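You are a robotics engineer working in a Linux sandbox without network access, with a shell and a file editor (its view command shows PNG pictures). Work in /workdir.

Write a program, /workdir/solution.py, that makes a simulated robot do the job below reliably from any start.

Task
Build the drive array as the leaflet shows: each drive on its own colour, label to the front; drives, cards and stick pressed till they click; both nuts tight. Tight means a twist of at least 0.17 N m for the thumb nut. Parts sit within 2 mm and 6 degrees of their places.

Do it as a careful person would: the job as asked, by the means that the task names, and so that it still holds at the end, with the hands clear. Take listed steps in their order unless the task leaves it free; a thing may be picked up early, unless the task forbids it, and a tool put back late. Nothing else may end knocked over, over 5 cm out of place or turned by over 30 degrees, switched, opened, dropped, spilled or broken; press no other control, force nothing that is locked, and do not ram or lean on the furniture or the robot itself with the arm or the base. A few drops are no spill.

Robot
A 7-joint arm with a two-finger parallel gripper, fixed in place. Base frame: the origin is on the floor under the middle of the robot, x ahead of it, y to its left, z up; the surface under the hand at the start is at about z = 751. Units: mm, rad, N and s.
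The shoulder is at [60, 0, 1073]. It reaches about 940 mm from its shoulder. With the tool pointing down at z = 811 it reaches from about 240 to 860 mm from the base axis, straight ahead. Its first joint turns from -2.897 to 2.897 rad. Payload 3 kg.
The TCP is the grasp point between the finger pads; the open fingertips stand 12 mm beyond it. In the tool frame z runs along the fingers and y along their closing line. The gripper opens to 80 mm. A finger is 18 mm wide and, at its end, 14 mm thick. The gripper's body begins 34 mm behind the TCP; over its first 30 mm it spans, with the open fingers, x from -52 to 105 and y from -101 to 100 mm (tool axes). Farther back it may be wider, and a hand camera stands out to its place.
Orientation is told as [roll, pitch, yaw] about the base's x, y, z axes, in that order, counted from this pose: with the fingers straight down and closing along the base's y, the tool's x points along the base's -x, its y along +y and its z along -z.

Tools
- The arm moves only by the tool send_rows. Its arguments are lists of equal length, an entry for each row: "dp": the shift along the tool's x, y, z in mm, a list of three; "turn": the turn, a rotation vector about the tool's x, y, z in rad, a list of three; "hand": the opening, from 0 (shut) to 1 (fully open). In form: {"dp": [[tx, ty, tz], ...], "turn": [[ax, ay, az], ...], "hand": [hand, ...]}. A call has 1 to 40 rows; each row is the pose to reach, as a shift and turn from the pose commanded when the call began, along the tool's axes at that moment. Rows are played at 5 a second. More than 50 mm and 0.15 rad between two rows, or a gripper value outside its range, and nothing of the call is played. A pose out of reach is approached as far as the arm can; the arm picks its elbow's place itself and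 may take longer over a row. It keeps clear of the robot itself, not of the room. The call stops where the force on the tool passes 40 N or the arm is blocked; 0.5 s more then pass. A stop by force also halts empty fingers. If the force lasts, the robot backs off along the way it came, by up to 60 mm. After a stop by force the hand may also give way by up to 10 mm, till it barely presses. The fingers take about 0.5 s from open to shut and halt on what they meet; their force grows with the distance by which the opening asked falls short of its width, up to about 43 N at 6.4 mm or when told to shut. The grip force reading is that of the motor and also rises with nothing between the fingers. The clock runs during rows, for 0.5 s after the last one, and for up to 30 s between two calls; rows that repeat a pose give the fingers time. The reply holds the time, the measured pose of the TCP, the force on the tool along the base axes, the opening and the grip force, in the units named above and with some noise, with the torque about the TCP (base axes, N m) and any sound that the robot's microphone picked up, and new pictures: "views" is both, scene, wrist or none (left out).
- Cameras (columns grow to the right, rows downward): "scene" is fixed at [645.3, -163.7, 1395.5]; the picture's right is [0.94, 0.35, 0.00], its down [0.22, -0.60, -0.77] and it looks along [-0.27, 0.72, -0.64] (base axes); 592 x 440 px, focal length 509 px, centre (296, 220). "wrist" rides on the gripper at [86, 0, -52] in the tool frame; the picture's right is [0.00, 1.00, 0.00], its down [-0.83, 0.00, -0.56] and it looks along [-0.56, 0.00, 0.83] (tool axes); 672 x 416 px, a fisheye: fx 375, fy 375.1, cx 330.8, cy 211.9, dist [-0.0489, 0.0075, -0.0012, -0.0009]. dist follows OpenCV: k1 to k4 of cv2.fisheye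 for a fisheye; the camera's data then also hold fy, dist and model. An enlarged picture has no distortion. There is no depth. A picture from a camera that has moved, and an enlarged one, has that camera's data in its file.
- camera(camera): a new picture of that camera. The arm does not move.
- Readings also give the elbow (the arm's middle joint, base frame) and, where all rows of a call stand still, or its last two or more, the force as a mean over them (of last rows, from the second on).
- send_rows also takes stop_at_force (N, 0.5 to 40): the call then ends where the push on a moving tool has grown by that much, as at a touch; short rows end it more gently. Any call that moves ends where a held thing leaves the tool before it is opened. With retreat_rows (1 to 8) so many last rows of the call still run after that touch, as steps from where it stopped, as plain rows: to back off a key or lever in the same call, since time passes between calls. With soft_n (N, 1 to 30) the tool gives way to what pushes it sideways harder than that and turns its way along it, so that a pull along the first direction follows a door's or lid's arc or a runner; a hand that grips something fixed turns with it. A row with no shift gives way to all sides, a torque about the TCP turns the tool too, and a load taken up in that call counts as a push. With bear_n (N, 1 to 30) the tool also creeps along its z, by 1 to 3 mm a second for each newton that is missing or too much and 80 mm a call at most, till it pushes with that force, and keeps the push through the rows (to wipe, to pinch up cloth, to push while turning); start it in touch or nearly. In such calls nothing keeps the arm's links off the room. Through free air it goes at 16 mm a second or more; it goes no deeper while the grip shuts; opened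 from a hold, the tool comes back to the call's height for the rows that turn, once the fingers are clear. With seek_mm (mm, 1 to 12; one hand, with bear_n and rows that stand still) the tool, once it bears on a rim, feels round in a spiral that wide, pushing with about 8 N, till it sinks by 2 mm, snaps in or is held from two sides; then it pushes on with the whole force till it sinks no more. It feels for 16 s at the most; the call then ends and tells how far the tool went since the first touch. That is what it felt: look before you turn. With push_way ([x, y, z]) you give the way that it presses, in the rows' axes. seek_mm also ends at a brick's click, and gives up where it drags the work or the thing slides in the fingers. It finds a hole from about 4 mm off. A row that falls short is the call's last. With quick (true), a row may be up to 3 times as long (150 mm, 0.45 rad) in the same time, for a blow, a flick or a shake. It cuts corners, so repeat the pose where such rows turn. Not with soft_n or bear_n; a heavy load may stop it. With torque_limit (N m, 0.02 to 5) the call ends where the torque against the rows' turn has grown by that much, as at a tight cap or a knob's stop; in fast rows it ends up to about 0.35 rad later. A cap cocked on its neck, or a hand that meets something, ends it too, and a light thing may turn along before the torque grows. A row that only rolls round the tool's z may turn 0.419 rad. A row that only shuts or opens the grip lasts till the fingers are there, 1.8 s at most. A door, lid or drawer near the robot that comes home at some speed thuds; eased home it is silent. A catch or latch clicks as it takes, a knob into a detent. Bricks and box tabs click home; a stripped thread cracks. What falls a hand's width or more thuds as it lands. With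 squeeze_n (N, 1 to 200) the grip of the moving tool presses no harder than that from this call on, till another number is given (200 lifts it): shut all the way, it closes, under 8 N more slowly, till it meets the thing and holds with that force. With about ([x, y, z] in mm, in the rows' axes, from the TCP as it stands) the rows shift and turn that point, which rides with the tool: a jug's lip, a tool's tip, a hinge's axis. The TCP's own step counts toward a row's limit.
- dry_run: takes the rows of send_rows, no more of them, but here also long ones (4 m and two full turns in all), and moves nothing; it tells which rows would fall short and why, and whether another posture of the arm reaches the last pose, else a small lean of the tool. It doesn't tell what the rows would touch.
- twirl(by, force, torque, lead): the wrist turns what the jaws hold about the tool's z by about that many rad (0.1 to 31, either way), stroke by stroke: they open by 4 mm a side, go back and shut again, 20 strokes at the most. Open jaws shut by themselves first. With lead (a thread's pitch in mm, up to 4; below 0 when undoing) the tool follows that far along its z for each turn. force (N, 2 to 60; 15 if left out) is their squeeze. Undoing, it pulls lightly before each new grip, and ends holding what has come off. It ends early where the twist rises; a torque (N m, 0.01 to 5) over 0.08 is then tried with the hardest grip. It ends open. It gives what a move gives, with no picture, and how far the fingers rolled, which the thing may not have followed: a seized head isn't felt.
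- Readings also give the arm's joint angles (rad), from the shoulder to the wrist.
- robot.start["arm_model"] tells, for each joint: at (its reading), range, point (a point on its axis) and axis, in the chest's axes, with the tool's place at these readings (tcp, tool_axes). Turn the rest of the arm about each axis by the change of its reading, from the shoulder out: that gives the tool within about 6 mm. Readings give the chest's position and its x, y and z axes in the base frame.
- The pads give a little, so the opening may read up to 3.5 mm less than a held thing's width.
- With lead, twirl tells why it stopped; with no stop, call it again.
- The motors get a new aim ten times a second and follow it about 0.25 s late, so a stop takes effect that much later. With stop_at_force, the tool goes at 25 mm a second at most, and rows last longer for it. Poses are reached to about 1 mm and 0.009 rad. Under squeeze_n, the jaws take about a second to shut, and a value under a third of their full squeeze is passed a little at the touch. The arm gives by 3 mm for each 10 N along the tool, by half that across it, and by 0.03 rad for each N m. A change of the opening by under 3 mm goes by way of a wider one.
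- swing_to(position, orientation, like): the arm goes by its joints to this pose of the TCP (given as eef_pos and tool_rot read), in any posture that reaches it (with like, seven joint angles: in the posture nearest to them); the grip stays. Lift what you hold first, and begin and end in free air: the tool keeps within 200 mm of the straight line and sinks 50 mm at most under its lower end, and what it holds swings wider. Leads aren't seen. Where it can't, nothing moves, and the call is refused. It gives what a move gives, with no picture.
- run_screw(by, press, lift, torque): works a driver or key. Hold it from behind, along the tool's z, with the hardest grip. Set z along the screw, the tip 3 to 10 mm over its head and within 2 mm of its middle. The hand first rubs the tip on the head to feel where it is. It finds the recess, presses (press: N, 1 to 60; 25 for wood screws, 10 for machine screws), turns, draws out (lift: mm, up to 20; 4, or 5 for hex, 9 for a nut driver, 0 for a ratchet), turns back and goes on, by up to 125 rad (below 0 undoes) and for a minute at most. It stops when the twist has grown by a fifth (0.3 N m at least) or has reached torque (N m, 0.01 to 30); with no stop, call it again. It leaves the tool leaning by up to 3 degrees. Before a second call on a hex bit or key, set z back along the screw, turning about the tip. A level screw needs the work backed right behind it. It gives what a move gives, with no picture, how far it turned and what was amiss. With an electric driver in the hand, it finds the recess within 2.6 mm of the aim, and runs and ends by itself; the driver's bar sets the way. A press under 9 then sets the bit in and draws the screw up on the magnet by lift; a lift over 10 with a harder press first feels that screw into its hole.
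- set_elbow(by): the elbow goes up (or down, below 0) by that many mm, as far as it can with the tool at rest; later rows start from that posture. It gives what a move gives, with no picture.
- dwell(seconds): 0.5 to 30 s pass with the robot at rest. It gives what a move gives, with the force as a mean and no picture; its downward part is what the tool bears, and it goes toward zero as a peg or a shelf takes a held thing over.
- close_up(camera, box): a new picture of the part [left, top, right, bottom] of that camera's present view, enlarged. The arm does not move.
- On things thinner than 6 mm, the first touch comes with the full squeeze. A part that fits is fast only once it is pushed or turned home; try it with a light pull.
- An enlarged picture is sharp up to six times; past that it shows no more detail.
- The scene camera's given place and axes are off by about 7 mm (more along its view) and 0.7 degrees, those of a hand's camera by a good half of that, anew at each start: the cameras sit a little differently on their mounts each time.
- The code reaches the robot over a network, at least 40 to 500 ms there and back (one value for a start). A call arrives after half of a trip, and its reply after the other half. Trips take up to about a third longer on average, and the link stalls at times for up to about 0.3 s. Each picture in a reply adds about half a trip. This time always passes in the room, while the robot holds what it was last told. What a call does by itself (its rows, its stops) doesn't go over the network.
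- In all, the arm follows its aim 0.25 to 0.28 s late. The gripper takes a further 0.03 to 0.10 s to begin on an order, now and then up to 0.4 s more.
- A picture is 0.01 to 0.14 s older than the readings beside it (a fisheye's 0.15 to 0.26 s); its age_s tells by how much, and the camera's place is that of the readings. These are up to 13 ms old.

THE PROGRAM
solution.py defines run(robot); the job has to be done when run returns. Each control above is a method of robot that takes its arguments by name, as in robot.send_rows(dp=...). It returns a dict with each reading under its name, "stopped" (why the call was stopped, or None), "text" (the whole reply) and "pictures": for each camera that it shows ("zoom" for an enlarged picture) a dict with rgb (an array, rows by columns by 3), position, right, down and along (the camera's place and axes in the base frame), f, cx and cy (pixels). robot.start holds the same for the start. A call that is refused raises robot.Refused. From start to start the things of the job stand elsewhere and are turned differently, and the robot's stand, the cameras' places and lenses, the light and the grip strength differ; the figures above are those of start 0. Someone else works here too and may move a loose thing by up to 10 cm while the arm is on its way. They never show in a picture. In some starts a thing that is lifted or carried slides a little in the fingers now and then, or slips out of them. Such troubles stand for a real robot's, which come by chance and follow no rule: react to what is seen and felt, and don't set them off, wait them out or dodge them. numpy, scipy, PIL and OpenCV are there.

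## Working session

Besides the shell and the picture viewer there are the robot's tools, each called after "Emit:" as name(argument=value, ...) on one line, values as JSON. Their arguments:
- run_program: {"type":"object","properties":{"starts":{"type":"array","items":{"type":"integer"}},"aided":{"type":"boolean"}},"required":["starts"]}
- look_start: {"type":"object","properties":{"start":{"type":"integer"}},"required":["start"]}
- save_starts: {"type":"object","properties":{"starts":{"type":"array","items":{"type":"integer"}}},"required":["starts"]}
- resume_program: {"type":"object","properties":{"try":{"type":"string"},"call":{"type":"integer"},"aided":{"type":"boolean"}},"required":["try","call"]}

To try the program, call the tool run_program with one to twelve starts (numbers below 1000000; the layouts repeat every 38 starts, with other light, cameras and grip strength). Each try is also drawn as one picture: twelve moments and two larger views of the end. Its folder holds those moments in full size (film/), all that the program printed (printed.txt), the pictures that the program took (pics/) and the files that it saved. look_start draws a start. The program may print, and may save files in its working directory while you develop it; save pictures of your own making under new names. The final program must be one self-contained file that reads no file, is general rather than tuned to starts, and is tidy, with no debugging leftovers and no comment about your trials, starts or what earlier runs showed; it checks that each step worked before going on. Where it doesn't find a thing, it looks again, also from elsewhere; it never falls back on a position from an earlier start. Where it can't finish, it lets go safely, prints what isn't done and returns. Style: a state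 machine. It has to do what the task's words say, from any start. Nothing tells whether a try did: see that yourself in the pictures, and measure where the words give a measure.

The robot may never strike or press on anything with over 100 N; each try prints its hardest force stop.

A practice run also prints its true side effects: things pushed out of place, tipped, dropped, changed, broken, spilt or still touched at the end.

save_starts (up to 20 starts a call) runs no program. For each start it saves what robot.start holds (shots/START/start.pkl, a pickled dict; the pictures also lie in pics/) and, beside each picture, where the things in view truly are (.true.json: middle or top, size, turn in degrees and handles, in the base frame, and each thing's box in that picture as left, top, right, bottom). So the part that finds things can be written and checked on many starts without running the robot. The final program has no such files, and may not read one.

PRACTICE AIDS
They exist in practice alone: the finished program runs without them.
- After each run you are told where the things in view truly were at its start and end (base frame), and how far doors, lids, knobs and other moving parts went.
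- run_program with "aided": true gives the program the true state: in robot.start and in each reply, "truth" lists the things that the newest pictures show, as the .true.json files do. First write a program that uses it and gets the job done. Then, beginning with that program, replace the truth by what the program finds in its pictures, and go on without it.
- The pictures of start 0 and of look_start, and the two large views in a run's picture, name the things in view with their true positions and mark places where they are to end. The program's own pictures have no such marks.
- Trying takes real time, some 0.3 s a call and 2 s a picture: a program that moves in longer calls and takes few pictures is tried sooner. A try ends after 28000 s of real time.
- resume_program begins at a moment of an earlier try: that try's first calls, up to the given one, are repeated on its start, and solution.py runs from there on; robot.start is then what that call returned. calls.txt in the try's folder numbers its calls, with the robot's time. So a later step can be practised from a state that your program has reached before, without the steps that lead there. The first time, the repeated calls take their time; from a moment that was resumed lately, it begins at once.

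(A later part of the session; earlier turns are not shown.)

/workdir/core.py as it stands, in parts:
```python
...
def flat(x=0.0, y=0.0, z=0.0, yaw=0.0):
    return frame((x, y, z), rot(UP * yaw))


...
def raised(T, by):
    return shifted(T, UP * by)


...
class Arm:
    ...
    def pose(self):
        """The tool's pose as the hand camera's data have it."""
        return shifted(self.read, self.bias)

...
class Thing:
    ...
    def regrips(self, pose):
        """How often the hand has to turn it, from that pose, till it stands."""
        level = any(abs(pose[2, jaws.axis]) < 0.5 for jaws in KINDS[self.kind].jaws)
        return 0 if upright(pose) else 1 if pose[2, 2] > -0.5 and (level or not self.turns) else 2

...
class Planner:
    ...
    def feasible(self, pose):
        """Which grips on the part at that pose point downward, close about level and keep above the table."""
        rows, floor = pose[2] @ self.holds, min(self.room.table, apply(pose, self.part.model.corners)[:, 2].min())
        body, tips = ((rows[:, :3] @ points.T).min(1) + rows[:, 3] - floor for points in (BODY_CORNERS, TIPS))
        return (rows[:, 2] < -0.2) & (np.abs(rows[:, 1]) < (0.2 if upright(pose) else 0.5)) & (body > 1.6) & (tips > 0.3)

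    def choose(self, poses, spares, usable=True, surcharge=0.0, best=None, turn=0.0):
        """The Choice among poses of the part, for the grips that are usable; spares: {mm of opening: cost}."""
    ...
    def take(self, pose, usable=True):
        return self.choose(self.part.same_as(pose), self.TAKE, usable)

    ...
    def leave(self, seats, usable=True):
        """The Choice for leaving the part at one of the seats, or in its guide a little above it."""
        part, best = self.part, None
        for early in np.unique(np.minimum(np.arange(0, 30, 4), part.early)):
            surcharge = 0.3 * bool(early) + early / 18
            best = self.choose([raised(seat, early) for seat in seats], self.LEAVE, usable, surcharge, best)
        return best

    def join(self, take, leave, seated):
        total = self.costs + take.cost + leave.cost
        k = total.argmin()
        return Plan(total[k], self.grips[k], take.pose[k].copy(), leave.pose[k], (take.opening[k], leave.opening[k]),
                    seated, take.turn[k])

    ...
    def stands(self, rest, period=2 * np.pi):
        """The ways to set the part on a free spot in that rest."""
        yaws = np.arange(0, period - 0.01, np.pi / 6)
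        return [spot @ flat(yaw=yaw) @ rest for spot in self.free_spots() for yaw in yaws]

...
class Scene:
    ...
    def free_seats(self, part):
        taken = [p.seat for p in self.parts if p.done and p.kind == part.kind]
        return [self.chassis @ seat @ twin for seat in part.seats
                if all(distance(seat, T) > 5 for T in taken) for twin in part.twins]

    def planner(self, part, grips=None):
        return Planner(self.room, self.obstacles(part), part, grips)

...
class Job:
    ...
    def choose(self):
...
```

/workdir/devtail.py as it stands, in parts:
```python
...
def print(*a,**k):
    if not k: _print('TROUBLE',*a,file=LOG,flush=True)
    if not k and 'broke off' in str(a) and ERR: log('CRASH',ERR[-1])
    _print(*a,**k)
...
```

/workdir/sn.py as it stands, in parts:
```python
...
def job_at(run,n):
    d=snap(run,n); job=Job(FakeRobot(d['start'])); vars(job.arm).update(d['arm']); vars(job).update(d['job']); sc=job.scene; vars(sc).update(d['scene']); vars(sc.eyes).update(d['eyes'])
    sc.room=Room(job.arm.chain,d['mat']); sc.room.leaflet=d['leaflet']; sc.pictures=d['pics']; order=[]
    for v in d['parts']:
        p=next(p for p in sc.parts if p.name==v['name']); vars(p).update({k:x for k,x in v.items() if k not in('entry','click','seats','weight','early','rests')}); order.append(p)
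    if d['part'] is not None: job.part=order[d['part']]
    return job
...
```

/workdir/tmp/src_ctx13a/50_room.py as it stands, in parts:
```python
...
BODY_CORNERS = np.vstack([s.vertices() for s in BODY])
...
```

```bash
cd /workdir && python3 t49.py 042 | cut -c1-300
```

```text
== 042_start100
   #112 memory card r74.3: U21 OK
   #204 purple battery r121.7: [not where it was sough]*2 Y42 [no room for it] Y~49 [no room for it] [not where it was sough] Y~28 [no room for it] x25 [not where it was] FAILED
   #559 orange stick r45.6: Y9 [no room for it] Y11 Y~8 [the fingers did not cl] Y3 Y4 [the fingers met someth] y3 [the fingers met someth]*2 Y3 [the fingers met someth]*2 FAILED
== 042_start105
   #69 memory card s0.8: x23 X~10 X~11 x~11 [no grip takes it to it] X~10 [no grip takes it to it] X~11 [no grip takes it to it] X~10 [no grip takes it to it]*2 X~11 [no grip takes it to it] x~10 [no grip takes it to it] FAILED
   #593 purple battery s0.6: U21 OK
   #941 first sleeve r118.8: x~7 U28 OK
   #1483 second thumb nut s0.7: U144 [not where it was] y~82 [no room for it] U144 [not where it was] x~81 [no room for it] Y~82 [no room for it] Y~83 [no room for it] x~83 [no room for it] FAILED
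== 042_start106
   #69 memory card r34.3: U21 OK
   #158 purple battery s0.2: X12 x9 #255 purple battery REAL: X9 U21 #355 purple battery REAL: [not down in its seat] [not where it was] X9 #428 purple battery REAL: #483 purple battery REAL: U21 OK
   #663 dust filter s0.6: U30 OK
   #756 orange stick r46.2: U30 OK
   #1031 first sleeve REAL: U28 OK
   #1346 top plate r105.6: U10 #1403 top plate REAL: U9 OK
   #1490 first thumb nut r35.0: U10 OK
   #1603 second thumb nut s0.3: U9 [TROUBLE The drive arra] (end)
== 042_start110
   #68 memory card s0.8: x1 [the fingers caught on ] X~10 OK
   #238 purple battery r98.5: x~19 U20 OK
   #419 dust filter r67.2: U~28 [not where it was]*4 [not where it was sough]*2 U~37 [no room for it] FAILED
   #681 fan s0.7: x12 [the fingers met someth]*3 x12 [the fingers met someth] [the hand was stopped a]*3 FAILED
== 042_start118
   #70 memory card s0.5: z~11 X1 x1 [no grip takes it to it]*3 x1 [no grip takes it to it] X1 #496 memory card REAL: [no grip takes it to it] x1 [no grip takes it to it] FAILED
   #616 purple battery s0.8: X10 X~11 X11 [no grip takes it to it] x~11 [no grip takes it to it] X~11 [no grip takes it to it]*3 x~11 [no grip takes it to it] X11 [no grip takes it to it] FAILED
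   #1198 dust filter s0.5: U~37 OK
   #1288 orange stick r30.4: U29 OK
== 042_start86
   #156 purple battery s0.5: X9 x8 X8 #376 purple battery REAL: X9 [no grip takes it to it]*2 X8 [no grip takes it to it]*3 X8 [no grip takes it to it] FAILED
   #1056 first comb s0.5: [not where it was sough]*7 FAILED
   #1676 second sleeve REAL: OK
   #1831 first sleeve REAL: (end)
== 042_start89
   #93 memory card REAL: U34 OK
   #179 purple battery s0.1: U20 OK
   #318 dust filter r28.1: [not where it was sough] X~10 U30 OK
   #758 green drive REAL: Y6 [no room for it] y4 Y4 U54 #937 green drive REAL: y~21 [no room for it] OK
   #1406 top plate REAL: U9 OK?
   #1432 top plate r108.0: U9 OK
   #1529 first thumb nut r56.3: U9 OK
== 042_start90
   #126 purple battery s0.4: y16 U20 OK
   #388 orange stick s0.4: y3 [no room for it] [the fingers did not cl] [the hand was stopped a] y4 [no room for it] y3 [the fingers met someth]*3 FAILED
   #1031 top plate r120.3: U9 [not where it was] OK
   #1161 first thumb nut r86.7: U9 OK
== 042_start91
   #106 purple battery r31.1: U21 OK
   #363 first comb r27.2: U30 OK
   #838 top plate s0.8: U9 [no room for it] [not where it was sough]*2 U13 [no room for it] U9 [no room for it] U12 [no room for it] [not where it was sough] FAILED
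   #1128 first thumb nut s0.1: U9 OK
== 042_start92
   #148 red controller card REAL: X~41 [no room for it]*2 X~42 [no room for it]*2 X~41 [no room for it]*3 FAILED
   #566 second comb r24.0: U30 [it cannot be pressed h]*3 [it does not go in]*2 [it cannot be pressed h] [not at its seat] FAILED
   #998 first sleeve r121.8: U28 [it does not go in]*6 FAILED
   #1243 green drive s0.2: [not where it was sough] x~36 [no room for it] OK
== 042_start97
== 042_start99
   #68 memory card r130.6: U21 OK
   #155 purple battery s0.6: x~14 [the fingers met someth] X~14 [the fingers met someth] X~13 [the fingers met someth] x~13 x9 X9 [no grip takes it to it]*2 x9 [not where it was] X9 [no grip takes it to it] FAILED
   #689 dust filter r68.2: U~41 OK
   #1168 yellow drive r53.1: U61 OK
   #1350 first thumb nut s0.2: U9 OK
   #1461 second thumb nut s0.9: x~85 [no room for it] Y~85 [no room for it] X~85 [no room for it] x~85 [no room for it] X~85 [no room for it]*2 x~85 [no room for it] FAILED
```

```bash
cd /workdir && cat seg.sh ev.sh sn.py t48.py t52.py; ./seg.sh 042_start86 100 480 | grep -v "fit " | cut -c1-230 | head -120
```

```text
#!/bin/bash
# seg.sh run from_call to_call
awk -v a=$2 -v b=$3 '{ if (match($0,/#[0-9]+/)) n=substr($0,RSTART+1,RLENGTH-1)+0; if (n>=a && n<=b) print }' /workdir/runs/$1/log.txt | sed -e "s/{'stop_at_force': \([0-9.]*\)}/<\1/" -e 's/send_ //' -e 's/, / /g' -e 's/  */ /g' -e 's/\[ /[/g' -e 's/ \]/]/g' -e 's/ sd \[.*//' -e 's/ t[0-9]* F/ F/' -e 's/ pic[0-9]*//' | { [ -n "$Q" ] && cat || sed -e 's/Q \[[^]]*\] //'; } | grep -v '^ #[0-9]* [0-9]* <5 F[^|]*o [0-9.]* $' | cut -c1-${W:-170}
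#!/bin/bash
# ev.sh run pattern [before] [after] [nth]: log lines round an event
n=$(grep -n "$2" /workdir/runs/$1/log.txt | sed -n "${5:-1}p" | cut -d: -f1)
sed -n "$((n-${3:-8})),$((n+${4:-4}))p" /workdir/runs/$1/log.txt | sed -e "s/{'stop_at_force': \([0-9]*\)[0-9.]*}/<\1/" -e "s/{'bear_n': \([0-9.]*\)[^}]*}/seek\1/" -e 's/send_ //' -e 's/, / /g' -e 's/  */ /g' -e 's/\[ /[/g' -e 's/ \]/]/g' -e 's/ t[0-9]* F/ F/' -e 's/ pic[0-9]*//' -e 's/; the commanded pose.*//' -e 's/the tool went since the first touch/went/' | { [ -n "$Q" ] && cat || sed -e 's/Q \[[^]]*\] //'; } | grep -v '^   at\|^ at ' | cut -c1-${W:-150}
from showfit import *
import glob,re
np.set_printoptions(precision=2,suppress=True,linewidth=200)
def unpacked(v):
    p=Picture.__new__(Picture); vars(p).update(v); p.rgb=cv2.imdecode(v['jpg'],1); return p
def snaps(run): return sorted(int(re.findall(r'snap(\d+)',f)[0]) for f in glob.glob('runs/%s/snap*.pkl'%run))[1:]
def snap(run,n=None):
    z=pickle.load(open('runs/%s/snap0.pkl'%run,'rb')); d=pickle.load(open('runs/%s/snap%d.pkl'%(run,n or snaps(run)[0]),'rb'))
    d['pics']=[unpacked(v) for v in z['pics']]; d['start']=z['start']
    d['scenepic']=Picture(z['start']['pictures']['scene'],np.eye(4),d['eyes']['mounts']['scene'],[])
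    return d
def sheet(ims,w=3):
    while len(ims)%w: ims.append(ims[0]*0)
    Image.fromarray(np.vstack([np.hstack(ims[i:i+w]) for i in range(0,len(ims),w)])).save('tmp/v.png')
class FakeRobot:
    def __init__(s,start): s.start=start
def job_at(run,n):
    d=snap(run,n); job=Job(FakeRobot(d['start'])); vars(job.arm).update(d['arm']); vars(job).update(d['job']); sc=job.scene; vars(sc).update(d['scene']); vars(sc.eyes).update(d['eyes'])
    sc.room=Room(job.arm.chain,d['mat']); sc.room.leaflet=d['leaflet']; sc.pictures=d['pics']; order=[]
    for v in d['parts']:
        p=next(p for p in sc.parts if p.name==v['name']); vars(p).update({k:x for k,x in v.items() if k not in('entry','click','seats','weight','early','rests')}); order.append(p)
    if d['part'] is not None: job.part=order[d['part']]
    return job
def brief(T): return '%s r%s'%(T[:3,3].round(1),np.degrees(rotvec(T[:3,:3])).round(1))
from sn import *
import sys,time
for a in sys.argv[1:]:
    run,n=a.split(':'); job=job_at(run,int(n)); sc=job.scene; part=job.part
    if part.pose is None: part.pose=part.last
    part.pose=part.bedded(part.pose,sc.room.table)
    t0=time.time(); r=sc.planner(part).plan(part.pose,sc.free_seats(part))
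    print(a,part.name,'cost %.1f'%r.cost,'turn %.0f'%np.degrees(r.turn),np.round(r.openings),r.seated,'w%.0f'%r.grip.width,r.end[2,:3].round(1),'%.0fs'%(time.time()-t0))
# top views of snapshots with the part in work
from sn import *
import sys
def top(job,size=448,span=330):
    sc=job.scene; part=job.part; pose=part.pose if part.pose is not None else part.last
    back=inverse(sc.room.mat); c=apply(back@pose,part.model.middle); im=np.full((size,size,3),255,np.uint8); s=size/span
    def px(p): return np.int32(((p[:,:2]-c[:2])*[-s,s]+size/2)*16)
    cv2.polylines(im,[px(rounded(*MAT,0))],True,(200,180,120),1,cv2.LINE_AA,4)
    cv2.polylines(im,[px(np.array([[sc.room.wall,-400,0],[sc.room.wall,400,0.]]))],False,(0,0,0),2,cv2.LINE_AA,4)
    cv2.polylines(im,[px(apply(back@sc.room.leaflet,np.array([[-210,0,0],[210,0,0.]])))],False,(0,0,255),2,cv2.LINE_AA,4)
    sh=[(apply(back@T,so.vertices()),0) for m,T in sc.obstacles(part) for so in m.solids]
    sh=sorted(sh,key=lambda v:v[0][:,2].max())+[(apply(back@pose,so.vertices()),1) for so in part.model.solids]
    for v,k in sh:
        g=int(230-min(v[:,2].max(),150)*1.3); h=cv2.convexHull(px(v))
        cv2.fillConvexPoly(im,h,(255,80,80) if k else (g,g,g),cv2.LINE_AA,4); cv2.polylines(im,[h],True,(0,0,0),1,cv2.LINE_AA,4)
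    sh=apply(back,sc.room.chain.shoulder); cv2.putText(im,'%s z%.0f r%.0f up%s'%(part.kind,c[2],np.linalg.norm((sh-c)[:2]),pose[2,:3].round(1)),(4,16),0,0.5,(0,100,0),1)
    cv2.rectangle(im,(0,0),(size-1,size-1),(0,0,0),1); return im
if __name__=='__main__':
    ims=[]
    for a in sys.argv[1:]:
        run,n=a.split(':'); n=min(k for k in snaps(run) if k>=int(n)); ims.append(top(job_at(run,n))); print(run,n)
    sheet(ims)
#104 choose (421s)
#104 locate memory card (431s)
 plan 2.2 w68 lean7 pad [0. 0. 25.5] [80. 76.] True z14 
#111 pick (449s)
 #112 3 F [0.1 -0.17 0.19] o 80.2 
 #113 8 F [-0.06 0.02 -0.15] o 80.2 
 #118 3 F [0.04 0.11 -0.14] o 66.8 
#118 lift (454s)
#122 carry (462s)
#124 examine (469s)
#127 align (482s)
#131 insert (494s)
 #132 2 <5 F [0.5 -0.1 -0.3] o 66.8 rel [-0.2 0.4 18.4] r[-0. 0.2 0.3] 
 #133 1 <5 F [0.6 0.2 -0.2] o 66.8 rel [0.7 -0.7 13.9] r[-0.2 0.2 0.2] 
 #134 2 <5 F [-0.2 0.6 -0.6] o 66.8 rel [-0.5 0.2 7.8] r[-0.2 0.2 0.1] 
 #135 7 <16.0 F [-0.7 2.8 3.2] o 66.8 rel [0.4 -0.1 3.2] r[-0. -0.1 0.] 
 #136 3 <12.8 F [-1.6 1.3 3.4] o 66.8 rel [0.3 0.1 -0.1] r[-0.3 -0.3 -0.] heard: snap
#136 release (499s)
#138 check (502s)
#142 choose (508s)
#142 locate purple battery (508s)
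 plan 3.4 w34 lean14 pad [0. 0. 40.5] [47.5 41.5] True z18 
#149 pick (530s)
 #150 3 F [0.19 0.15 0.22] o 47.6 
 #151 8 F [0.01 -0.19 -0.08] o 47.6 
 #156 3 F [0.09 0.16 0.03] o 33.1 
#156 lift (535s)
 HELD #157 lift purple cache battery [0.4 0.1 -0.2 0. -0.3]
 HELD #162 carry purple cache battery [0.3 0.5 -0.6 4. 0.]
 TRUTH #163 carry purple cache battery [247. 396. 761.] -177.0 90
 #163 6 F [-0.14 0.22 -0.15] o 39.0 heard: thud thud
DROPPED purple battery swing 0.5 tilt0.00 search
#163 search (551s)
 at purple battery [246.8 416.7 760.9] r[67.5 70.4 -67.5] 
 at red controller card [525.4 270. 758.7] r[-1.3 -0.6 -51.9] 2.0
 at dust filter [597.9 217.9 758.6] r[-0.3 0.3 -52.4] 
 at orange stick [527.9 191.3 758.] r[0.2 0.8 129.3] 
 at fan [294.2 232.3 751.8] r[0.6 -0.2 138.] 
 at first comb [89.7 650.9 751.8] r[0.1 -0.7 -22.5] 
 at second comb [19.2 613.2 751.8] r[0.9 0.2 -127.9] 
 at first sleeve [120.1 591.1 751.8] r[-1.6 -0.6 134.9] 
 at second sleeve [175.7 638.1 751.9] r[-1. -0.6 134.9] 
 at green drive [284.5 592.4 757.5] r[0.2 -0. -41.9] 0.81
 at blue drive [244.9 546.7 758.1] r[-0.2 0.1 -41.8] 1.0
 at yellow drive [226.8 523.5 758.5] r[-0.1 -1.4 -41.5] 1.68
 at red drive [265.2 569.9 757.6] r[0.2 -0.3 -42.4] 1.0
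 at top plate [115.2 467.4 751.9] r[-0.4 -0.2 145.7] 
 at first thumb nut [207.6 348.5 752.] r[-0.6 2.9 137.6] 
 at second thumb nut [408.7 531.8 751.7] r[-0.7 0.8 130.4] 
#184 choose (619s)
#184 locate purple battery (619s)
 plan 6.1 w34 lean83 pad [-1.8 0. 6.] [47.5 47.5] False z9 FALLEN [-1. -0. -0.]>[-1. 0. 0.] 
#200 pick (707s)
 #201 3 F [-0.03 -0.22 0.03] o 47.8 
 #202 8 F [0.1 -0.13 -0.07] o 47.8 
 TRUTH #208k purple cache battery [247. 397. 761.] -14.0 90
 #208 3 F [0.15 -0.02 2.78] o 33.4 
#208 lift (713s)
 HELD #209 lift purple cache battery [-0.5 -0.4 -0.1 90. -69.1]
 HELD #211 lift purple cache battery [-0.5 -0.4 -0.2 90. -67.1]
#212 carry (720s)
 HELD #213 carry purple cache battery [-0.5 -0.2 0.6 90. -65.1]
 HELD #214 carry purple cache battery [-0.3 0.6 0.5 90. 59.7]
#214 examine (728s)
 HELD #215 examine purple cache battery [0.1 0.3 0.8 90. 61.8]
 refined by [-0.6 -0.1 0.] [-6.7 -2.6 3.2 -0.9 6.3 -0.]
#217 park (736s)
 HELD #218 park purple cache battery [-0. -0.2 0.8 90. 81.2]
 #218 swing 0 F [0.4 -0.9 -0.1] o 33.4 rel [-174.9 0.7 -0.1] r[0.2 -0.1 -0.] 
 HELD #219 park purple cache battery [-0.7 0.1 -0. 90. 71.3]
 #219 10 <5 F [0.5 -0.3 0.3] o 33.4 rel [-28.2 0.5 -0.3] r[0.3 -0.1 -0.] 
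 HELD #220 park purple cache battery [0.1 -0. 0.4 90. 73.3]
 #220 3 <3 F [0.7 -0.1 -0.9] o 33.4 rel [-15. 0.6 -0.7] r[0.3 -0.1 -0.] 
 HELD #221 park purple cache battery [-0.4 0.5 0.5 90. 69.3]
 #221 2 <3 F [-0.2 -0.4 -1.0] o 33.4 rel [-6.5 1.1 1.2] r[0.3 -0.1 -0.] 
 HELD #222 park purple cache battery [-0.1 -0.1 0.1 90. 77.3]
 #222 14 <3 F [0.4 -0.3 -0.9] o 33.4 rel [0.2 0.7 0.6] r[0.3 -0.1 -0.] STOP
 HELD #223 park purple cache battery [-0.1 -0.4 0.1 90. -6.2]
 #223 3 F [-0.01 -0.16 -0.08] o 47.3 rel [0.2 0.7 0.6] r[-0.2 -0.1 0.] 
#224 locate purple battery (749s)
 plan 5.2 w34 lean75 pad [-2.8 0. 21.] [47.5 47.5] False z9 FALLEN [-1. -0. 0.]>[-1. 0. 0.] 
#241 pick (821s)
 #242 3 F [-0.26 -0.05 -0.03] o 48.0 
 #243 8 F [-0.07 0.07 0.03] o 48.0 
 #248 5 <5 F [-0.5 -0.2 -0.1] o 48.0 STOP
 TRUTH #249k purple cache battery [467. 100. 761.] 91.0 90
 #249 3 F [-0.07 0.2 0.31] o 33.6 
#249 lift (825s)
 HELD #250 lift purple cache battery [0.2 -0.2 -0.8 90. -17.1]
 HELD #251 lift purple cache battery [0. -0.2 -0.7 90. 4.3]
#253 carry (831s)
 HELD #254 carry purple cache battery [0.1 0. -1. 90. 2.3]
 HELD #255 carry purple cache battery [0.4 0.1 -0.6 90. 7.3]
#255 examine (835s)
 HELD #256 examine purple cache battery [0.2 0.2 -0.6 90. 29.3]
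 refined by [-0.5 -0. 0.1] [-5.9 -1.8 2.4 -0.8 6.9 0.4]
#258 park (846s)
 HELD #259 park purple cache battery [0.2 0.2 -0.2 90. -6.4]
 #259 swing 0 F [0.6 -0.6 -1.4] o 33.6 rel [-175.4 -0. -0.2] r[-0.2 0.2 -0.2] 
 HELD #260 park purple cache battery [-0.3 -0.3 -0.4 90. -2.2]
 #260 10 <5 F [0.6 0.7 0.2] o 33.6 rel [-30.8 -0.4 -0.] r[0.2 0.1 -0.2] 
 HELD #261 park purple cache battery [0.3 -0.1 -0.5 90. -4.2]
 #261 4 <3 F [-0.4 0.0 -0.4] o 33.6 rel [-12.4 -0.6 0.1] r[0.2 0.1 -0.2] 
 HELD #262 park purple cache battery [0.4 -0.6 -0.4 90. -0.2]
 #262 2 <3 F [-0.6 0.1 -0.6] o 33.6 rel [-6.5 0.9 -0.] r[0.2 0.1 -0.2] 
 #263 14 <3 F [-0.6 -1.0 0.5] o 33.6 rel [-0.1 -0.7 -0.5] r[0.2 0.1 -0.2] STOP
 HELD #264 park purple cache battery [0. 0. -0.9 90. -55.2]
 #264 3 F [0.02 0.06 0.14] o 47.2 rel [-0.1 -0.7 -0.5] r[0.2 0.1 -0.2] 
#265 locate purple battery (856s)
 plan 5.2 w34 lean75 pad [-2.8 0. 21.] [47.5 47.5] False z9 FALLEN [-1. 0. -0.]>[-1. 0. 0.] 
#282 pick (939s)
 #283 3 F [-0.01 0.15 -0.07] o 48.3 
 #284 8 F [-0.03 -0.14 0.01] o 48.3 
 TRUTH #290k purple cache battery [465. 99. 761.] 103.0 90
 #290 3 F [0.01 0.33 3.43] o 33.3 
#290 lift (943s)
 HELD #291 lift purple cache battery [-0.4 0.1 -0.1 90. 88.]
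 HELD #292 lift purple cache battery [-0.4 0. -0.2 90. -89.]
#294 carry (949s)
 HELD #295 carry purple cache battery [-0.3 0.4 0.1 90. 86.1]
```

```bash
cd /workdir && cat > t58.py <<'E'
from sn import *
import sys,time
for a in sys.argv[1:]:
    run,n=a.split(':'); job=job_at(run,int(n)); sc=job.scene; part=job.part
    if part.pose is None: part.pose=part.last
    pl=sc.planner(part); take=pl.take(part.pose); leave=pl.leave(sc.free_seats(part),np.isfinite(take.cost))
    print(a,part.name,'parked',part.parked,'up',part.pose[2].round(2),'grips',len(pl.grips),'takes',np.isfinite(take.cost).sum(),'direct %.1f'%pl.join(take,leave,True).cost)
    for rest in part.rests:
        f=pl.feasible(raised(rest,sc.room.table)); both=f&np.isfinite(take.cost)
        b=[pl.join(take,pl.choose([p],pl.TAKE,both),False) for p in pl.stands(rest)] if both.any() else []
        b=min(b,key=lambda p:p.cost) if b else None
        print('  rest',rest[2].round(1),'regrips',part.regrips(rest),'feasible',f.sum(),'both',both.sum(),b and 'cost %.1f grip %.1f w%.0f'%(b.cost,b.grip.cost,b.grip.width))
E
python3 t58.py 042_start86:241 042_start86:282 042_start106:$(./seg.sh 042_start106 160 260 | grep -m1 pick | sed 's/#\([0-9]*\).*/\1/'); ./seg.sh 042_start99 150 480 | grep "plan\|study\|pick" | cut -c1-200;  ./seg.sh 042_start118 600 1000 | grep "plan\|study\| pick " | cut -c1-200
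```

```text
042_start86:241 purple battery parked 1 up [ -1.    -0.     0.   760.94] grips 10300 takes 434 direct inf
  rest [0. 0. 1. 0.] regrips 0 feasible 1658 both 0 None
  rest [ 0.  -1.   0.  16.8] regrips 1 feasible 1458 both 0 None
  rest [-1.   0.   0.   8.9] regrips 1 feasible 350 both 217 cost 0.6 grip 0.6 w34
  rest [ 0.  0. -1. 42.] regrips 2 feasible 1658 both 0 None
042_start86:282 purple battery parked 2 up [ -1.     0.    -0.   760.94] grips 10300 takes 452 direct inf
  rest [0. 0. 1. 0.] regrips 0 feasible 1658 both 0 None
  rest [ 0.  -1.   0.  16.8] regrips 1 feasible 1458 both 0 None
  rest [-1.   0.   0.   8.9] regrips 1 feasible 350 both 226 cost 0.6 grip 0.6 w34
  rest [ 0.  0. -1. 42.] regrips 2 feasible 1658 both 0 None
042_start106:202 purple battery parked 0 up [  0.99  -0.1   -0.11 766.67] grips 10300 takes 0 direct inf
  rest [0. 0. 1. 0.] regrips 0 feasible 1658 both 0 None
  rest [ 0.  -1.   0.  16.8] regrips 1 feasible 1458 both 0 None
  rest [-1.   0.   0.   8.9] regrips 1 feasible 350 both 0 None
  rest [ 0.  0. -1. 42.] regrips 2 feasible 1658 both 0 None
 fit 18 study battery q0.81 [108 74 74] d [-8.9 2.3 2.8] r[16.1 -1.5 172.6] -> mid [110.2 -565.5 766.1] z[-0.98 -0.11 -0.18] s0.05
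 plan 6.0 w34 lean75 pad [-2.8 0. 13.5] [47.5 47.5] False z9 FALLEN [-1. -0.1 -0.2]>[-1. 0. 0.] 
#199 pick (732s)
 fit 22 study battery q0.86 [72 77 110] d [0.3 0.3 0.2] r[0.8 0.7 -179.1] -> mid [110.3 -565.7 766.1] z[0.98 0.11 -0.18] s0.24
 plan 5.9 w34 lean75 pad [-2.8 0. 21.] [47.5 47.5] False z9 FALLEN [-1. -0.1 -0.2]>[-1. 0. 0.] 
#223 pick (805s)
 fit 26 study battery q0.81 [72 78 110] d [-0.2 -5.5 0.6] r[-4.9 0.6 1.1] -> mid [110.4 -562.2 765.9] z[0.98 0.11 -0.16] s0.06
 plan 5.8 w34 lean75 pad [-2.8 0. 21.] [47.5 47.5] False z9 FALLEN [-1. -0.1 -0.2]>[-1. 0. 0.] 
#247 pick (870s)
 fit 30 study battery q0.93 [74 76 73] d [-0.7 -0.1 0.3] r[1.2 -0.2 179.1] -> mid [110.5 -562.3 765.6] z[-0.98 -0.13 -0.16] s0.07
 plan 5.7 w42 lean90 pad [-2.8 -5.3 21.] [56. 56.] False z9 FALLEN [-1. -0.1 -0.2]>[-1. 0. 0.] 
#270 pick (952s)
 fit 36 study battery q0.83 [78 74 108] d [0.1 -0.2 1.3] r[0.5 0.1 -179.8] -> mid [407.3 -161.4 761.1] z[-1. 0. 0.01] s0.05
 plan 5.2 w42 lean90 pad [-2.8 0. 21.] [56. 56.] False z9 FALLEN [-1. -0. -0.]>[-1. 0. 0.] 
#310 pick (1061s)
 fit 42 study battery q0.85 [78 74 108] d [0.1 -0.1 0.9] r[0.1 -0.1 -0.6] -> mid [406.9 -161.6 761.] z[-1. 0. -0.] s0.27
 plan 5.2 w42 lean90 pad [-2.8 0. 21.] [56. 56.] False z9 FALLEN [-1. -0. 0.]>[-1. 0. 0.] 
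#351 pick (1165s)
 fit 48 study battery q0.84 [78 74 108] d [0.1 1.4 0.5] r[0.1 -0.3 -0.3] -> mid [405.8 -160.4 761.1] z[1. 0.01 0.] s0.05
 plan 5.2 w42 lean90 pad [-2.8 0. 21.] [56. 56.] False z9 FALLEN [-1. -0. -0.]>[-1. 0. 0.] 
#392 pick (1279s)
 fit 54 study battery q0.83 [78 74 108] d [0.2 0.5 1.3] r[-0.6 -0.2 -0.7] -> mid [407. -160.6 761.] z[-1. -0.02 0.01] s0.30
 plan 5.2 w42 lean90 pad [-2.8 0. 21.] [56. 56.] False z9 FALLEN [-1. -0. -0.]>[-1. 0. 0.] 
#433 pick (1394s)
 fit 61 study battery q0.83 [78 74 108] d [0.1 1.3 0.3] r[0.3 0.3 -179.7] -> mid [405.7 -160.7 761.] z[-1. 0.01 0.01] s0.05
 plan 5.2 w42 lean90 pad [-2.8 0. 21.] [56. 56.] False z9 FALLEN [-1. -0. 0.]>[-1. 0. 0.] 
#474 pick (1519s)
 plan 0.8 w34 lean7 pad [0. 0. 25.5] [47.5 41.5] True z14 
#609 pick (2285s)
 fit 82 study battery q0.76 [108 73 76] d [-4. 0.5 -0.2] r[-0.6 5.8 0.3] -> mid [90.9 458.1 762.6] z[0.99 -0. -0.1] s0.06
 plan 6.1 w34 lean75 pad [-2.8 0. 21.] [47.5 47.5] False z9 FALLEN [-1. 0. -0.1]>[-1. 0. 0.] 
#660 pick (2495s)
 fit 88 study battery q0.94 [108 77 74] d [-2.4 1.5 -1.5] r[-2.8 -0.8 -10.8] -> mid [210.2 413.8 763.3] z[0.98 0.18 0.01] s0.05
 plan 5.2 w42 lean90 pad [-2.8 0. 21.] [56. 56.] False z9 FALLEN [-1. -0.2 0.]>[-1. 0. 0.] 
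#701 pick (2641s)
 fit 94 study battery q0.90 [109 108 74] d [-2.6 2.7 -0.2] r[-2.1 -0.3 -9.8] -> mid [211.5 414.8 763.4] z[0.99 0.17 0.] s0.06
 plan 5.2 w42 lean90 pad [-2.8 0. 21.] [56. 56.] False z9 FALLEN [-1. -0.2 0.]>[-1. 0. 0.] 
#742 pick (2772s)
 fit 100 study battery q0.92 [109 108 74] d [-2.6 2.4 -0.3] r[-2.7 -0.6 -10.3] -> mid [211.4 414.7 763.5] z[0.98 0.18 0.] s0.26
 plan 5.2 w42 lean90 pad [-2.8 0. 21.] [56. 56.] False z9 FALLEN [-1. -0.2 0.]>[-1. 0. 0.] 
#783 pick (2869s)
 fit 106 study battery q0.86 [109 108 74] d [-2.4 2.3 0.6] r[-3.1 -0.6 -10.] -> mid [212.3 414.7 763.3] z[0.98 0.18 -0.01] s0.27
 plan 5.2 w42 lean90 pad [-2.8 0. 21.] [56. 56.] False z9 FALLEN [-1. -0.2 0.]>[-1. 0. 0.] 
#824 pick (2989s)
 fit 112 study battery q0.88 [109 108 74] d [-2.4 3.2 -0.1] r[-2.1 -0.7 -9.4] -> mid [211.6 415.3 763.3] z[0.99 0.16 0.01] s0.06
 plan 5.2 w42 lean90 pad [-2.8 0. 21.] [56. 56.] False z9 FALLEN [-1. -0.2 0.]>[-1. 0. 0.] 
#865 pick (3122s)
 fit 118 study battery q0.91 [109 108 74] d [-2.8 1.8 -0.1] r[-2.7 -0.1 -11.4] -> mid [211.6 414.1 763.5] z[-0.98 -0.2 -0.] s0.05
 plan 5.2 w42 lean90 pad [-2.8 0. 21.] [56. 56.] False z9 FALLEN [-1. -0.2 0.]>[-1. 0. 0.] 
#906 pick (3257s)
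 fit 124 study battery q0.89 [109 108 74] d [-2.6 1.8 -1.6] r[-1.6 -1. -10.4] -> mid [210.1 413.8 763.6] z[0.98 0.18 0.02] s0.28
 plan 5.2 w42 lean90 pad [-2.8 0. 21.] [56. 56.] False z9 FALLEN [-1. -0.2 0.]>[-1. 0. 0.] 
#947 pick (3399s)
 fit 130 study battery q0.85 [109 108 74] d [-3.2 2. -0.5] r[0.9 2.8 168.9] -> mid [211.2 413.9 763.6] z[0.98 0.19 -0.01] s0.29
 plan 5.2 w42 lean90 pad [-2.8 0. 21.] [56. 56.] False z9 FALLEN [-1. -0.2 0.]>[-1. 0. 0.] 
#988 pick (3512s)
```

```bash
cd /workdir && cat > t59.py <<'E'
from sn import *
job=job_at('042_start86',241); sc=job.scene; part=job.part; pl=sc.planner(part)
for name,T in (('up',part.rests[0]),('x',part.rests[2]),('X',part.rests[2]@flat(yaw=np.pi))):
    f=pl.feasible(raised(T,sc.room.table))&(np.abs(pl.holds[:,1,1])>0.9); H=pl.holds[f]
    for side in (1,-1):
        h=H[H[:,1,1]*side>0]
        print(name,side,np.unique(np.degrees(np.arctan2(h[:,0,2],-h[:,2,2])).round(1)))
print(BODY_CORNERS)
E
python3 t59.py; diff <(sed -n '/def feasible/,/def choose/p' tmp/src_ctx10/55_parts.py) <(sed -n '/def feasible/,/def choose/p' src/55_parts.py);  diff <(sed -n '/def grips_all_round/,/def presses_of/p' tmp/src_ctx10/55_parts.py) <(sed -n '/def grips_all_round/,/def presses_of/p' src/55_parts.py); diff <(sed -n '/def to_rest/,/def plan/p' tmp/src_ctx11a/55_parts.py) <(sed -n '/def to_rest/,/def to_ledge/p' src/55_parts.py); cat src/50_room.py
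```

```text
up 1 [-67.5 -60.  -52.5 -45.  -37.5 -30.  -22.5 -15.   -7.5   0.    7.5  15.   22.5  30.   37.5]
up -1 [-37.5 -30.  -22.5 -15.   -7.5   0.    7.5  15.   22.5  30.   37.5  45.   52.5  60.   67.5]
x 1 [ 45.   52.5  60.   67.5  75.   82.5  90.   97.5 105.  112.5]
x -1 [ 67.5  75.   82.5  90.   97.5 105.  112.5 120.  127.5 135. ]
X 1 [-135.  -127.5 -120.  -112.5 -105.   -97.5  -90.   -82.5  -75.   -67.5]
X -1 [-112.5 -105.   -97.5  -90.   -82.5  -75.   -67.5  -60.   -52.5  -45. ]
[[  19.5  101.   -46. ]
 [ -19.5  101.   -46. ]
 [ -19.5 -101.   -46. ]
 [  19.5 -101.   -46. ]
 [  19.5  101.   -34. ]
 [ -19.5  101.   -34. ]
 [ -19.5 -101.   -34. ]
 [  19.5 -101.   -34. ]
 [  24.   102.   -64. ]
 [ -24.   102.   -64. ]
 [ -24.  -102.   -64. ]
 [  24.  -102.   -64. ]
 [  24.   102.   -46. ]
 [ -24.   102.   -46. ]
 [ -24.  -102.   -46. ]
 [  24.  -102.   -46. ]
 [  28.   103.   -80. ]
 [ -28.   103.   -80. ]
 [ -28.  -103.   -80. ]
 [  28.  -103.   -80. ]
 [  28.   103.   -64. ]
 [ -28.   103.   -64. ]
 [ -28.  -103.   -64. ]
 [  28.  -103.   -64. ]
 [  32.   104.  -126. ]
 [ -32.   104.  -126. ]
 [ -32.  -104.  -126. ]
 [  32.  -104.  -126. ]
 [  32.   104.   -80. ]
 [ -32.   104.   -80. ]
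 [ -32.  -104.   -80. ]
 [  32.  -104.   -80. ]
 [ -27.5   16.   -81. ]
 [ -52.5   16.   -81. ]
 [ -52.5  -16.   -81. ]
 [ -27.5  -16.   -81. ]
 [ -27.5   16.   -45. ]
 [ -52.5   16.   -45. ]
 [ -52.5  -16.   -45. ]
 [ -27.5  -16.   -45. ]
 [ 106.5   13.5  -79. ]
 [  75.5   13.5  -79. ]
 [  75.5  -13.5  -79. ]
 [ 106.5  -13.5  -79. ]
 [ 106.5   13.5  -45. ]
 [  75.5   13.5  -45. ]
 [  75.5  -13.5  -45. ]
 [ 106.5  -13.5  -45. ]
 [  81.     7.   -98. ]
 [  31.     7.   -98. ]
 [  31.    -7.   -98. ]
 [  81.    -7.   -98. ]
 [  81.     7.   -68. ]
 [  31.     7.   -68. ]
 [  31.    -7.   -68. ]
 [  81.    -7.   -68. ]
 [  35.   -24.  -152. ]
 [ -35.   -24.  -152. ]
 [ -35.   -92.  -152. ]
 [  35.   -92.  -152. ]
 [  35.   -24.  -113. ]
 [ -35.   -24.  -113. ]
 [ -35.   -92.  -113. ]
 [  35.   -92.  -113. ]]
2,5c2,5
<         """Which grips on the part at that pose point downward, close level and keep above the table."""
<         rows = pose[2] @ self.holds
<         body, tips = ((rows[:, :3] @ points.T).min(1) + rows[:, 3] - self.room.table for points in (BODY_CORNERS, TIPS))
<         return (rows[:, 2] < -0.2) & (np.abs(rows[:, 1]) < 0.2) & (body > 1.6) & (tips > 0.3)
---
>         """Which grips on the part at that pose point downward, close about level and keep above the table."""
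>         rows, floor = pose[2] @ self.holds, min(self.room.table, apply(pose, self.part.model.corners)[:, 2].min())
>         body, tips = ((rows[:, :3] @ points.T).min(1) + rows[:, 3] - floor for points in (BODY_CORNERS, TIPS))
>         return (rows[:, 2] < -0.2) & (np.abs(rows[:, 1]) < (0.2 if upright(pose) else 0.5)) & (body > 1.6) & (tips > 0.3)
7c7
<     def choose(self, poses, spares, usable=True, surcharge=0.0, best=None):
---
>     def choose(self, poses, spares, usable=True, surcharge=0.0, best=None, turn=0.0):
3,5c3,8
<     model, grips = MODELS[kind], []
<     low, high = model.corners.min(0), model.corners.max(0)
<     for solid, axis, angle in itertools.product(model.solids, range(3), np.radians(np.arange(0, 360, 7.5))):
---
>     model, weight, grips = MODELS[kind], KINDS[kind].weight, []
>     fine = PAD + np.array([(x, 0, z) for x, z in itertools.product(np.arange(-8.75, 9, 0.5), repeat=2)])
>     ways = list(itertools.product(model.solids, range(3 if KINDS[kind].turns else 1), np.radians(np.arange(0, 360, 7.5))))
>     if not KINDS[kind].turns:
>         ways.append((disc(13, 0, model.height), 2, np.pi / 2))
>     for solid, axis, angle in (way for way in ways if way[0].half[way[1]] < 36):
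7,10c10,11
<         if not 5 < width < 72 or (axis == 1 and not KINDS[kind].turns):
<             continue
<         face = np.maximum(solid.half - np.array([solid.corner, solid.corner, solid.bevel]) * (0.3 if axis == 2 else 1), 1)
<         corner = 9 * (abs(np.sin(angle)) + abs(np.cos(angle))) + 1
---
>         rounding = np.array([solid.corner, solid.corner, solid.bevel]) * (0.3 if axis == 2 else 1)
>         face, corner = np.clip(solid.half - rounding, 1.5, solid.half), 9.2 * (abs(np.sin(angle)) + abs(np.cos(angle))) + 0.4
13,15c14,19
<         places = [{*solid.middle[k] + spaced(-1, 1, 10 / face[k]) * max(face[k] - 5, 0), low[k] + corner, high[k] - corner,
<                    *(s.middle[k] - s.half[k] - corner - 0.2 for s in model.solids if s is not solid)} for k in inplane]
<         for place, side in itertools.product(itertools.product(*places), (1, -1)):
---
>         places = [{*solid.middle[k] + spaced(-1, 1, 10 / face[k]) * max(face[k] - 5, 0),
>                    *model.corners[:, k].max() - corner - np.arange(0, 5 if kind == 'nut' and k == 2 else 1, 1.5),
>                    model.corners[:, k].min() + corner,
>                    *(s.middle[k] + side * (s.half[k] + corner + 1) for s in model.solids if s is not solid for side in (1, -1))}
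>                   for k in inplane]
>         for place in itertools.product(*places):
18,22c22,26
<             hold = hold_at(pad, side * across, approach)
<             on = (np.abs(apply(hold, PAD_POINTS) - solid.middle) <= face).all(1).sum()
<             if on > 3 and hand_fits(model, hold, width):
<                 leverage = KINDS[kind].weight * np.linalg.norm(pad - model.middle) / 60
<                 grips.append(Grip(hold, width, 4 / np.sqrt(on) + leverage))
---
>             holds = [hold_at(pad, side * across, approach) for side in (1, -1)]
>             area = (np.abs(apply(holds[0], fine) - solid.middle) <= face + 0.1 * across).all(1).sum() / 4
>             if area > 3 + 10 * (weight > 0.15):
>                 cost = 8 / np.sqrt(area) + weight * np.linalg.norm(pad - model.middle) / 60
>                 grips += [Grip(hold, width, cost) for hold in holds if hand_fits(model, hold, width)]
21c21
<     def plan(self, pose, seats):
---
>     def to_ledge(self, take, leave):

# ----------------------------------------------------------------------------- room for the hand

def skin(solids, step):
    """Points on the outer faces of some blocks."""
    faces = []
    for solid in solids:
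        grid = np.array(list(itertools.product(*[spaced(-h, h, step) for h in solid.half])))
        faces.append(grid[(np.abs(grid) > solid.half - 1e-6).any(1)] + solid.middle)
    points = np.vstack(faces)
    probes = points[:, None] + 0.5 * np.vstack([np.eye(3), -np.eye(3)])
    return points[(np.min([solid.gap(probes) for solid in solids], axis=0) > 0.1).any(1)]


BODY = [Solid(39, 202, -46, -34), Solid(48, 204, -64, -46), Solid(56, 206, -80, -64), Solid(64, 208, -126, -80),
        Solid(25, 32, -81, -45, -40), Solid(31, 27, -79, -45, 91), Solid(50, 14, -98, -68, 56),
        Solid(70, 68, -152, -113, 0, -58)]
BODY_SKIN, FINGER_SKIN = skin(BODY, 6), skin(finger_solids(0, [1]), 3)
BODY_CORNERS = np.vstack([s.vertices() for s in BODY])


def hand_corners(opening=80.0):
    return np.vstack([BODY_CORNERS, Solid(18.6, opening + 28, -6, 12).vertices()])


HAND_CORNERS = hand_corners()


class Relief:
    """For each height, how far a spot on the table is from the nearest thing that stands higher."""
    CELL, SIZE = 0.5, MAT + 200

    def __init__(self, mat, obstacles):
        self.back = inverse(mat @ flat(*-self.SIZE / 2))
        shapes = [apply(self.back @ pose, solid.vertices()) for model, pose in obstacles for solid in model.solids]
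        tops = np.array([2 * np.ceil(shape[:, 2].max() / 2 - 0.1) for shape in shapes])
        self.tops = np.unique(tops)
        free = np.ones(np.int32(self.SIZE[::-1] / self.CELL), np.uint8)
        self.layers = np.full((len(self.tops) + 1, *free.shape), 255, np.uint8)
        for level in reversed(range(len(self.tops))):
            for k in np.flatnonzero(tops == self.tops[level]):
                cv2.fillConvexPoly(free, cv2.convexHull(np.int32(shapes[k][:, :2] / self.CELL * 8)), 0, shift=3)
            self.layers[level] = cv2.convertScaleAbs(cv2.distanceTransform(free, cv2.DIST_L2, 5), alpha=4 * self.CELL)

    def gaps(self, tools, points):
        """For each tool pose, the gaps beside points that are given in its axes."""
        p = placed(np.float32(self.back @ tools), np.float32(points))
        column, row = (np.clip(np.int32(p[..., k] / self.CELL + 0.5), 0, self.layers.shape[2 - k] - 1) for k in (0, 1))
        return self.layers[np.searchsorted(self.tops, p[..., 2] - 1.5), row, column] / np.float32(4) * (p[..., 2] > 0.3)

    def finger_gap(self, tools, openings):
        sides = [tools @ frame(R=np.diag([1, side, 1])) for side in (1, -1)]
        for side in sides:
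            side[..., :3, 3] += side[..., :3, 1] * np.reshape(openings, (-1, 1)) / 2
        return np.min([self.gaps(side, FINGER_SKIN).min(-1) for side in sides], axis=0)

    def body_gap(self, tools, balls):
        above = placed(self.back @ tools, BODY_CORNERS)[..., 2].min(-1)
        gap = np.minimum(self.gaps(tools, BODY_SKIN).min(-1), above + 1)
        for sink, girth in ((1.0, 0.6), (0.8, 0.85), (0.5, 1.0)):
            beside = self.gaps(np.eye(4), balls - sink * Chain.RADII[:, None] * UP) - girth * Chain.RADII
            gap = np.minimum(gap, np.where(beside < 0, 0, 60).min(-1))
        return gap


class Room:
    """The mat (x to the wall at its left end, y to the robot), and the ways above it."""
    ABOVE_ALL = POST_TOP + 27

    def __init__(self, chain, mat):
        self.chain, self.mat = chain, mat
        self.leaflet, self.wall = mat @ flat(20, -MAT[1] / 2 - 25), MAT[0] / 2 + 22

    @property
    def table(self):
        return self.mat[2, 3]

    def on_mat(self, point, margin):
        return (np.abs(apply(inverse(self.mat), point)[:2]) < MAT / 2 - margin).all()

    def wall_gap(self, points):
        """Distance from the wall beside the mat and from the leaflet that leans behind it."""
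        p = apply(inverse(self.leaflet), points)
        beyond = np.maximum(p @ LEAFLET_UP - LEAFLET[1], p[..., 0] - LEAFLET[0] / 2) - 8
        leaflet = np.maximum(p @ np.cross(LEAFLET_UP, (1, 0, 0)) - 3, beyond)
        return np.minimum(self.wall - apply(inverse(self.mat), points)[..., 0], leaflet)

    def allow_for(self, model, pose):
        """The wall cannot be nearer than a thing that leans on it."""
        reach = apply(inverse(self.mat) @ pose, model.corners)[:, 0].max()
        self.wall = np.clip(reach - 1, self.wall, MAT[0] / 2 + 25)

    def off_wall(self, model, pose):
        """The shift that takes a thing clear of the wall."""
        return -self.mat[:3, 0] * max(0.0, 4 - self.wall_gap(apply(pose, model.corners)).min())

    def margin(self, tools, outline=HAND_CORNERS):
        """The arm's posture for tool poses, and its distance from wall and leaflet."""
        posture = self.chain.solve(tools)
        gap = np.minimum((self.wall_gap(posture.balls) - self.chain.RADII).min(-1),
                         self.wall_gap(placed(tools, outline)).min(-1))
        return posture, gap

    def too_low(self, tools, outline):
        return self.table + self.ABOVE_ALL - placed(tools, outline)[..., 2].min(-1)

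    def aloft(self, tool, outline=HAND_CORNERS):
        """The pose raised till the hand and its load are above everything on the table."""
        return raised(tool, max(0.0, self.too_low(tool, outline)))

    def legs(self, start, goal, outline, depth=3):
        """Stops on the way between two poses aloft, so that no swing sinks; and all poses passed."""
        passed = self.chain.sweep(*(self.chain.solve(T).joints for T in (start, goal)))
        dips = self.too_low(np.array(passed), outline)
        if dips.max() < 8 or depth == 0:
            return [goal], passed
        stop = raised(passed[dips.argmax()], dips.max() + 10)
        first, second = self.legs(start, stop, outline, depth - 1), self.legs(stop, goal, outline, depth - 1)
        return first[0] + second[0], first[1] + second[1]

    def route(self, start, goal, outline):
        """Stops between two poses aloft, by a detour where the wall asks for it."""
        middle = self.chain.solve(frame(self.mat[:3, 3] + UP * 330, TOOL_DOWN)).joints
        ways = [[start, goal]]
        for share in (0.4, 1.0):
            a, b = (self.aloft(self.chain.tool(np.r_[(q + share * (middle - q))[:5], q[5]]), outline)
                    for q in self.chain.solve(np.array([start, goal])).joints)
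            ways += [[start, a, goal], [start, b, goal], [start, a, b, goal]]
        best, best_gap = None, -np.inf
        for way in ways:
            stops, passed = (sum(lists, []) for lists in zip(*[self.legs(a, b, outline) for a, b in zip(way, way[1:])]))
            gaps = self.margin(np.array(passed), outline)[1]
            gap = min(gaps.min() - min(gaps[0], gaps[-1], 30) + 1, 0)
            if gap > best_gap:
                best, best_gap = stops, gap
            if gap == 0:
                break
        return best

    def viewpoints(self, target, distances, spare=30):
        """Free tool poses above everything from which the hand camera looks at the target."""
        out = unit((target - self.chain.shoulder) * [1, 1, 0])
        turns = [rot(np.cross(out, UP) * lean) @ rot(UP * yaw) @ rot([0, pitch, 0]) @ TOOL_DOWN
                 for lean in (0, 0.3) for pitch in (0, 0.3, 0.6) for yaw in np.arange(24) * np.pi / 12]
        tools = np.array([[frame(target - R @ (CAMERA_PLACE + d * CAMERA_AXES[2]), R) for d in distances] for R in turns])
        posture, gap = self.margin(tools)
        free = (posture.slack > 0.05) & (gap > spare) & (self.too_low(tools, HAND_CORNERS) < 0)
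        nearest = free & (free.cumsum(1) == 1)
        return tools[nearest], posture.joints[nearest]
```

```bash
cd /workdir && grep -h "FALLEN" runs/040_start*/log.txt runs/035_start*/log.txt runs/033_start*/log.txt runs/042_start106/log.txt runs/042_start110/log.txt | grep "w34\|w42\|w18" | cut -c1-150 | head -50
```

```text
    plan 5.0 w18 lean75 pad [ 0.  -2.7 21. ] [31.8 31.8] False z17 FALLEN [-0. -1.  0.]>[ 0. -1.  0.]  
    plan 0.7 w18 lean60 pad [ 0.   3.8 36. ] [31.8 31.8] False z0 FALLEN [ 0.  1. -0.]>[0. 0. 1.]  
    plan 5.8 w42 lean90 pad [-2.8  0.  21. ] [56. 56.] False z9 FALLEN [-1.  -0.2  0.1]>[-1.  0.  0.]  
    plan 5.4 w42 lean90 pad [-2.8 10.7 21. ] [56. 56.] False z9 FALLEN [-1.  0. -0.]>[-1.  0.  0.]  
    plan 6.0 w34 lean82 pad [-1.8  0.  31.3] [47.5 47.5] False z9 FALLEN [-1.  0.  0.]>[-1.  0.  0.]  
    plan 5.2 w42 lean90 pad [-2.8  0.  21. ] [56. 56.] False z9 FALLEN [-1. -0. -0.]>[-1.  0.  0.]  
    plan 5.2 w42 lean90 pad [-2.8  0.  21. ] [56. 56.] False z9 FALLEN [-1. -0. -0.]>[-1.  0.  0.]  
    plan 5.2 w42 lean90 pad [-2.8  0.  21. ] [56. 56.] False z9 FALLEN [-1.  0. -0.]>[-1.  0.  0.]  
    plan 1.1 w34 lean68 pad [-3.5  0.  36. ] [47.5 47.5] False z-0 FALLEN [-1.  0.  0.]>[0. 0. 1.]  
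    plan 6.1 w42 lean90 pad [-2.8  5.1 21. ] [51. 56.] False z9 FALLEN [-1. -0. -0.]>[-1.  0.  0.]  
    plan 5.8 w42 lean90 pad [-2.8  0.  21. ] [56. 56.] False z9 FALLEN [-1.  0. -0.]>[-1.  0.  0.]  
    plan 1.1 w34 lean68 pad [-3.5  0.  36. ] [47.5 47.5] False z0 FALLEN [-1.  0. -0.]>[0. 0. 1.]  
    plan 6.5 w34 lean82 pad [-1.8  0.  21. ] [47.5 47.5] False z9 FALLEN [-1.   0.1 -0.1]>[-1.  0.  0.]  
    plan 1.8 w34 lean68 pad [-3.5  0.  36. ] [47.5 47.5] False z0 FALLEN [-1.  0. -0.]>[0. 0. 1.]  
    plan 1.2 w34 lean68 pad [-3.5  0.  36. ] [47.5 47.5] False z0 FALLEN [-1.  0. -0.]>[0. 0. 1.]  
    plan 5.2 w42 lean90 pad [-2.8 -5.1 21. ] [56. 56.] False z9 FALLEN [-1.  0. -0.]>[-1.  0.  0.]  
    plan 1.6 w34 lean68 pad [-3.5  0.  36. ] [47.5 47.5] False z0 FALLEN [-1.  0. -0.]>[0. 0. 1.]  
    plan 1.5 w34 lean68 pad [-3.5  0.  36. ] [47.5 47.5] False z0 FALLEN [-1. -0. -0.]>[0. 0. 1.]  
    plan 0.8 w34 lean30 pad [ 0.  0. 21.] [47.5 47.5] False z-0 FALLEN [-0.8 -0.   0.6]>[0. 0. 1.]  
```

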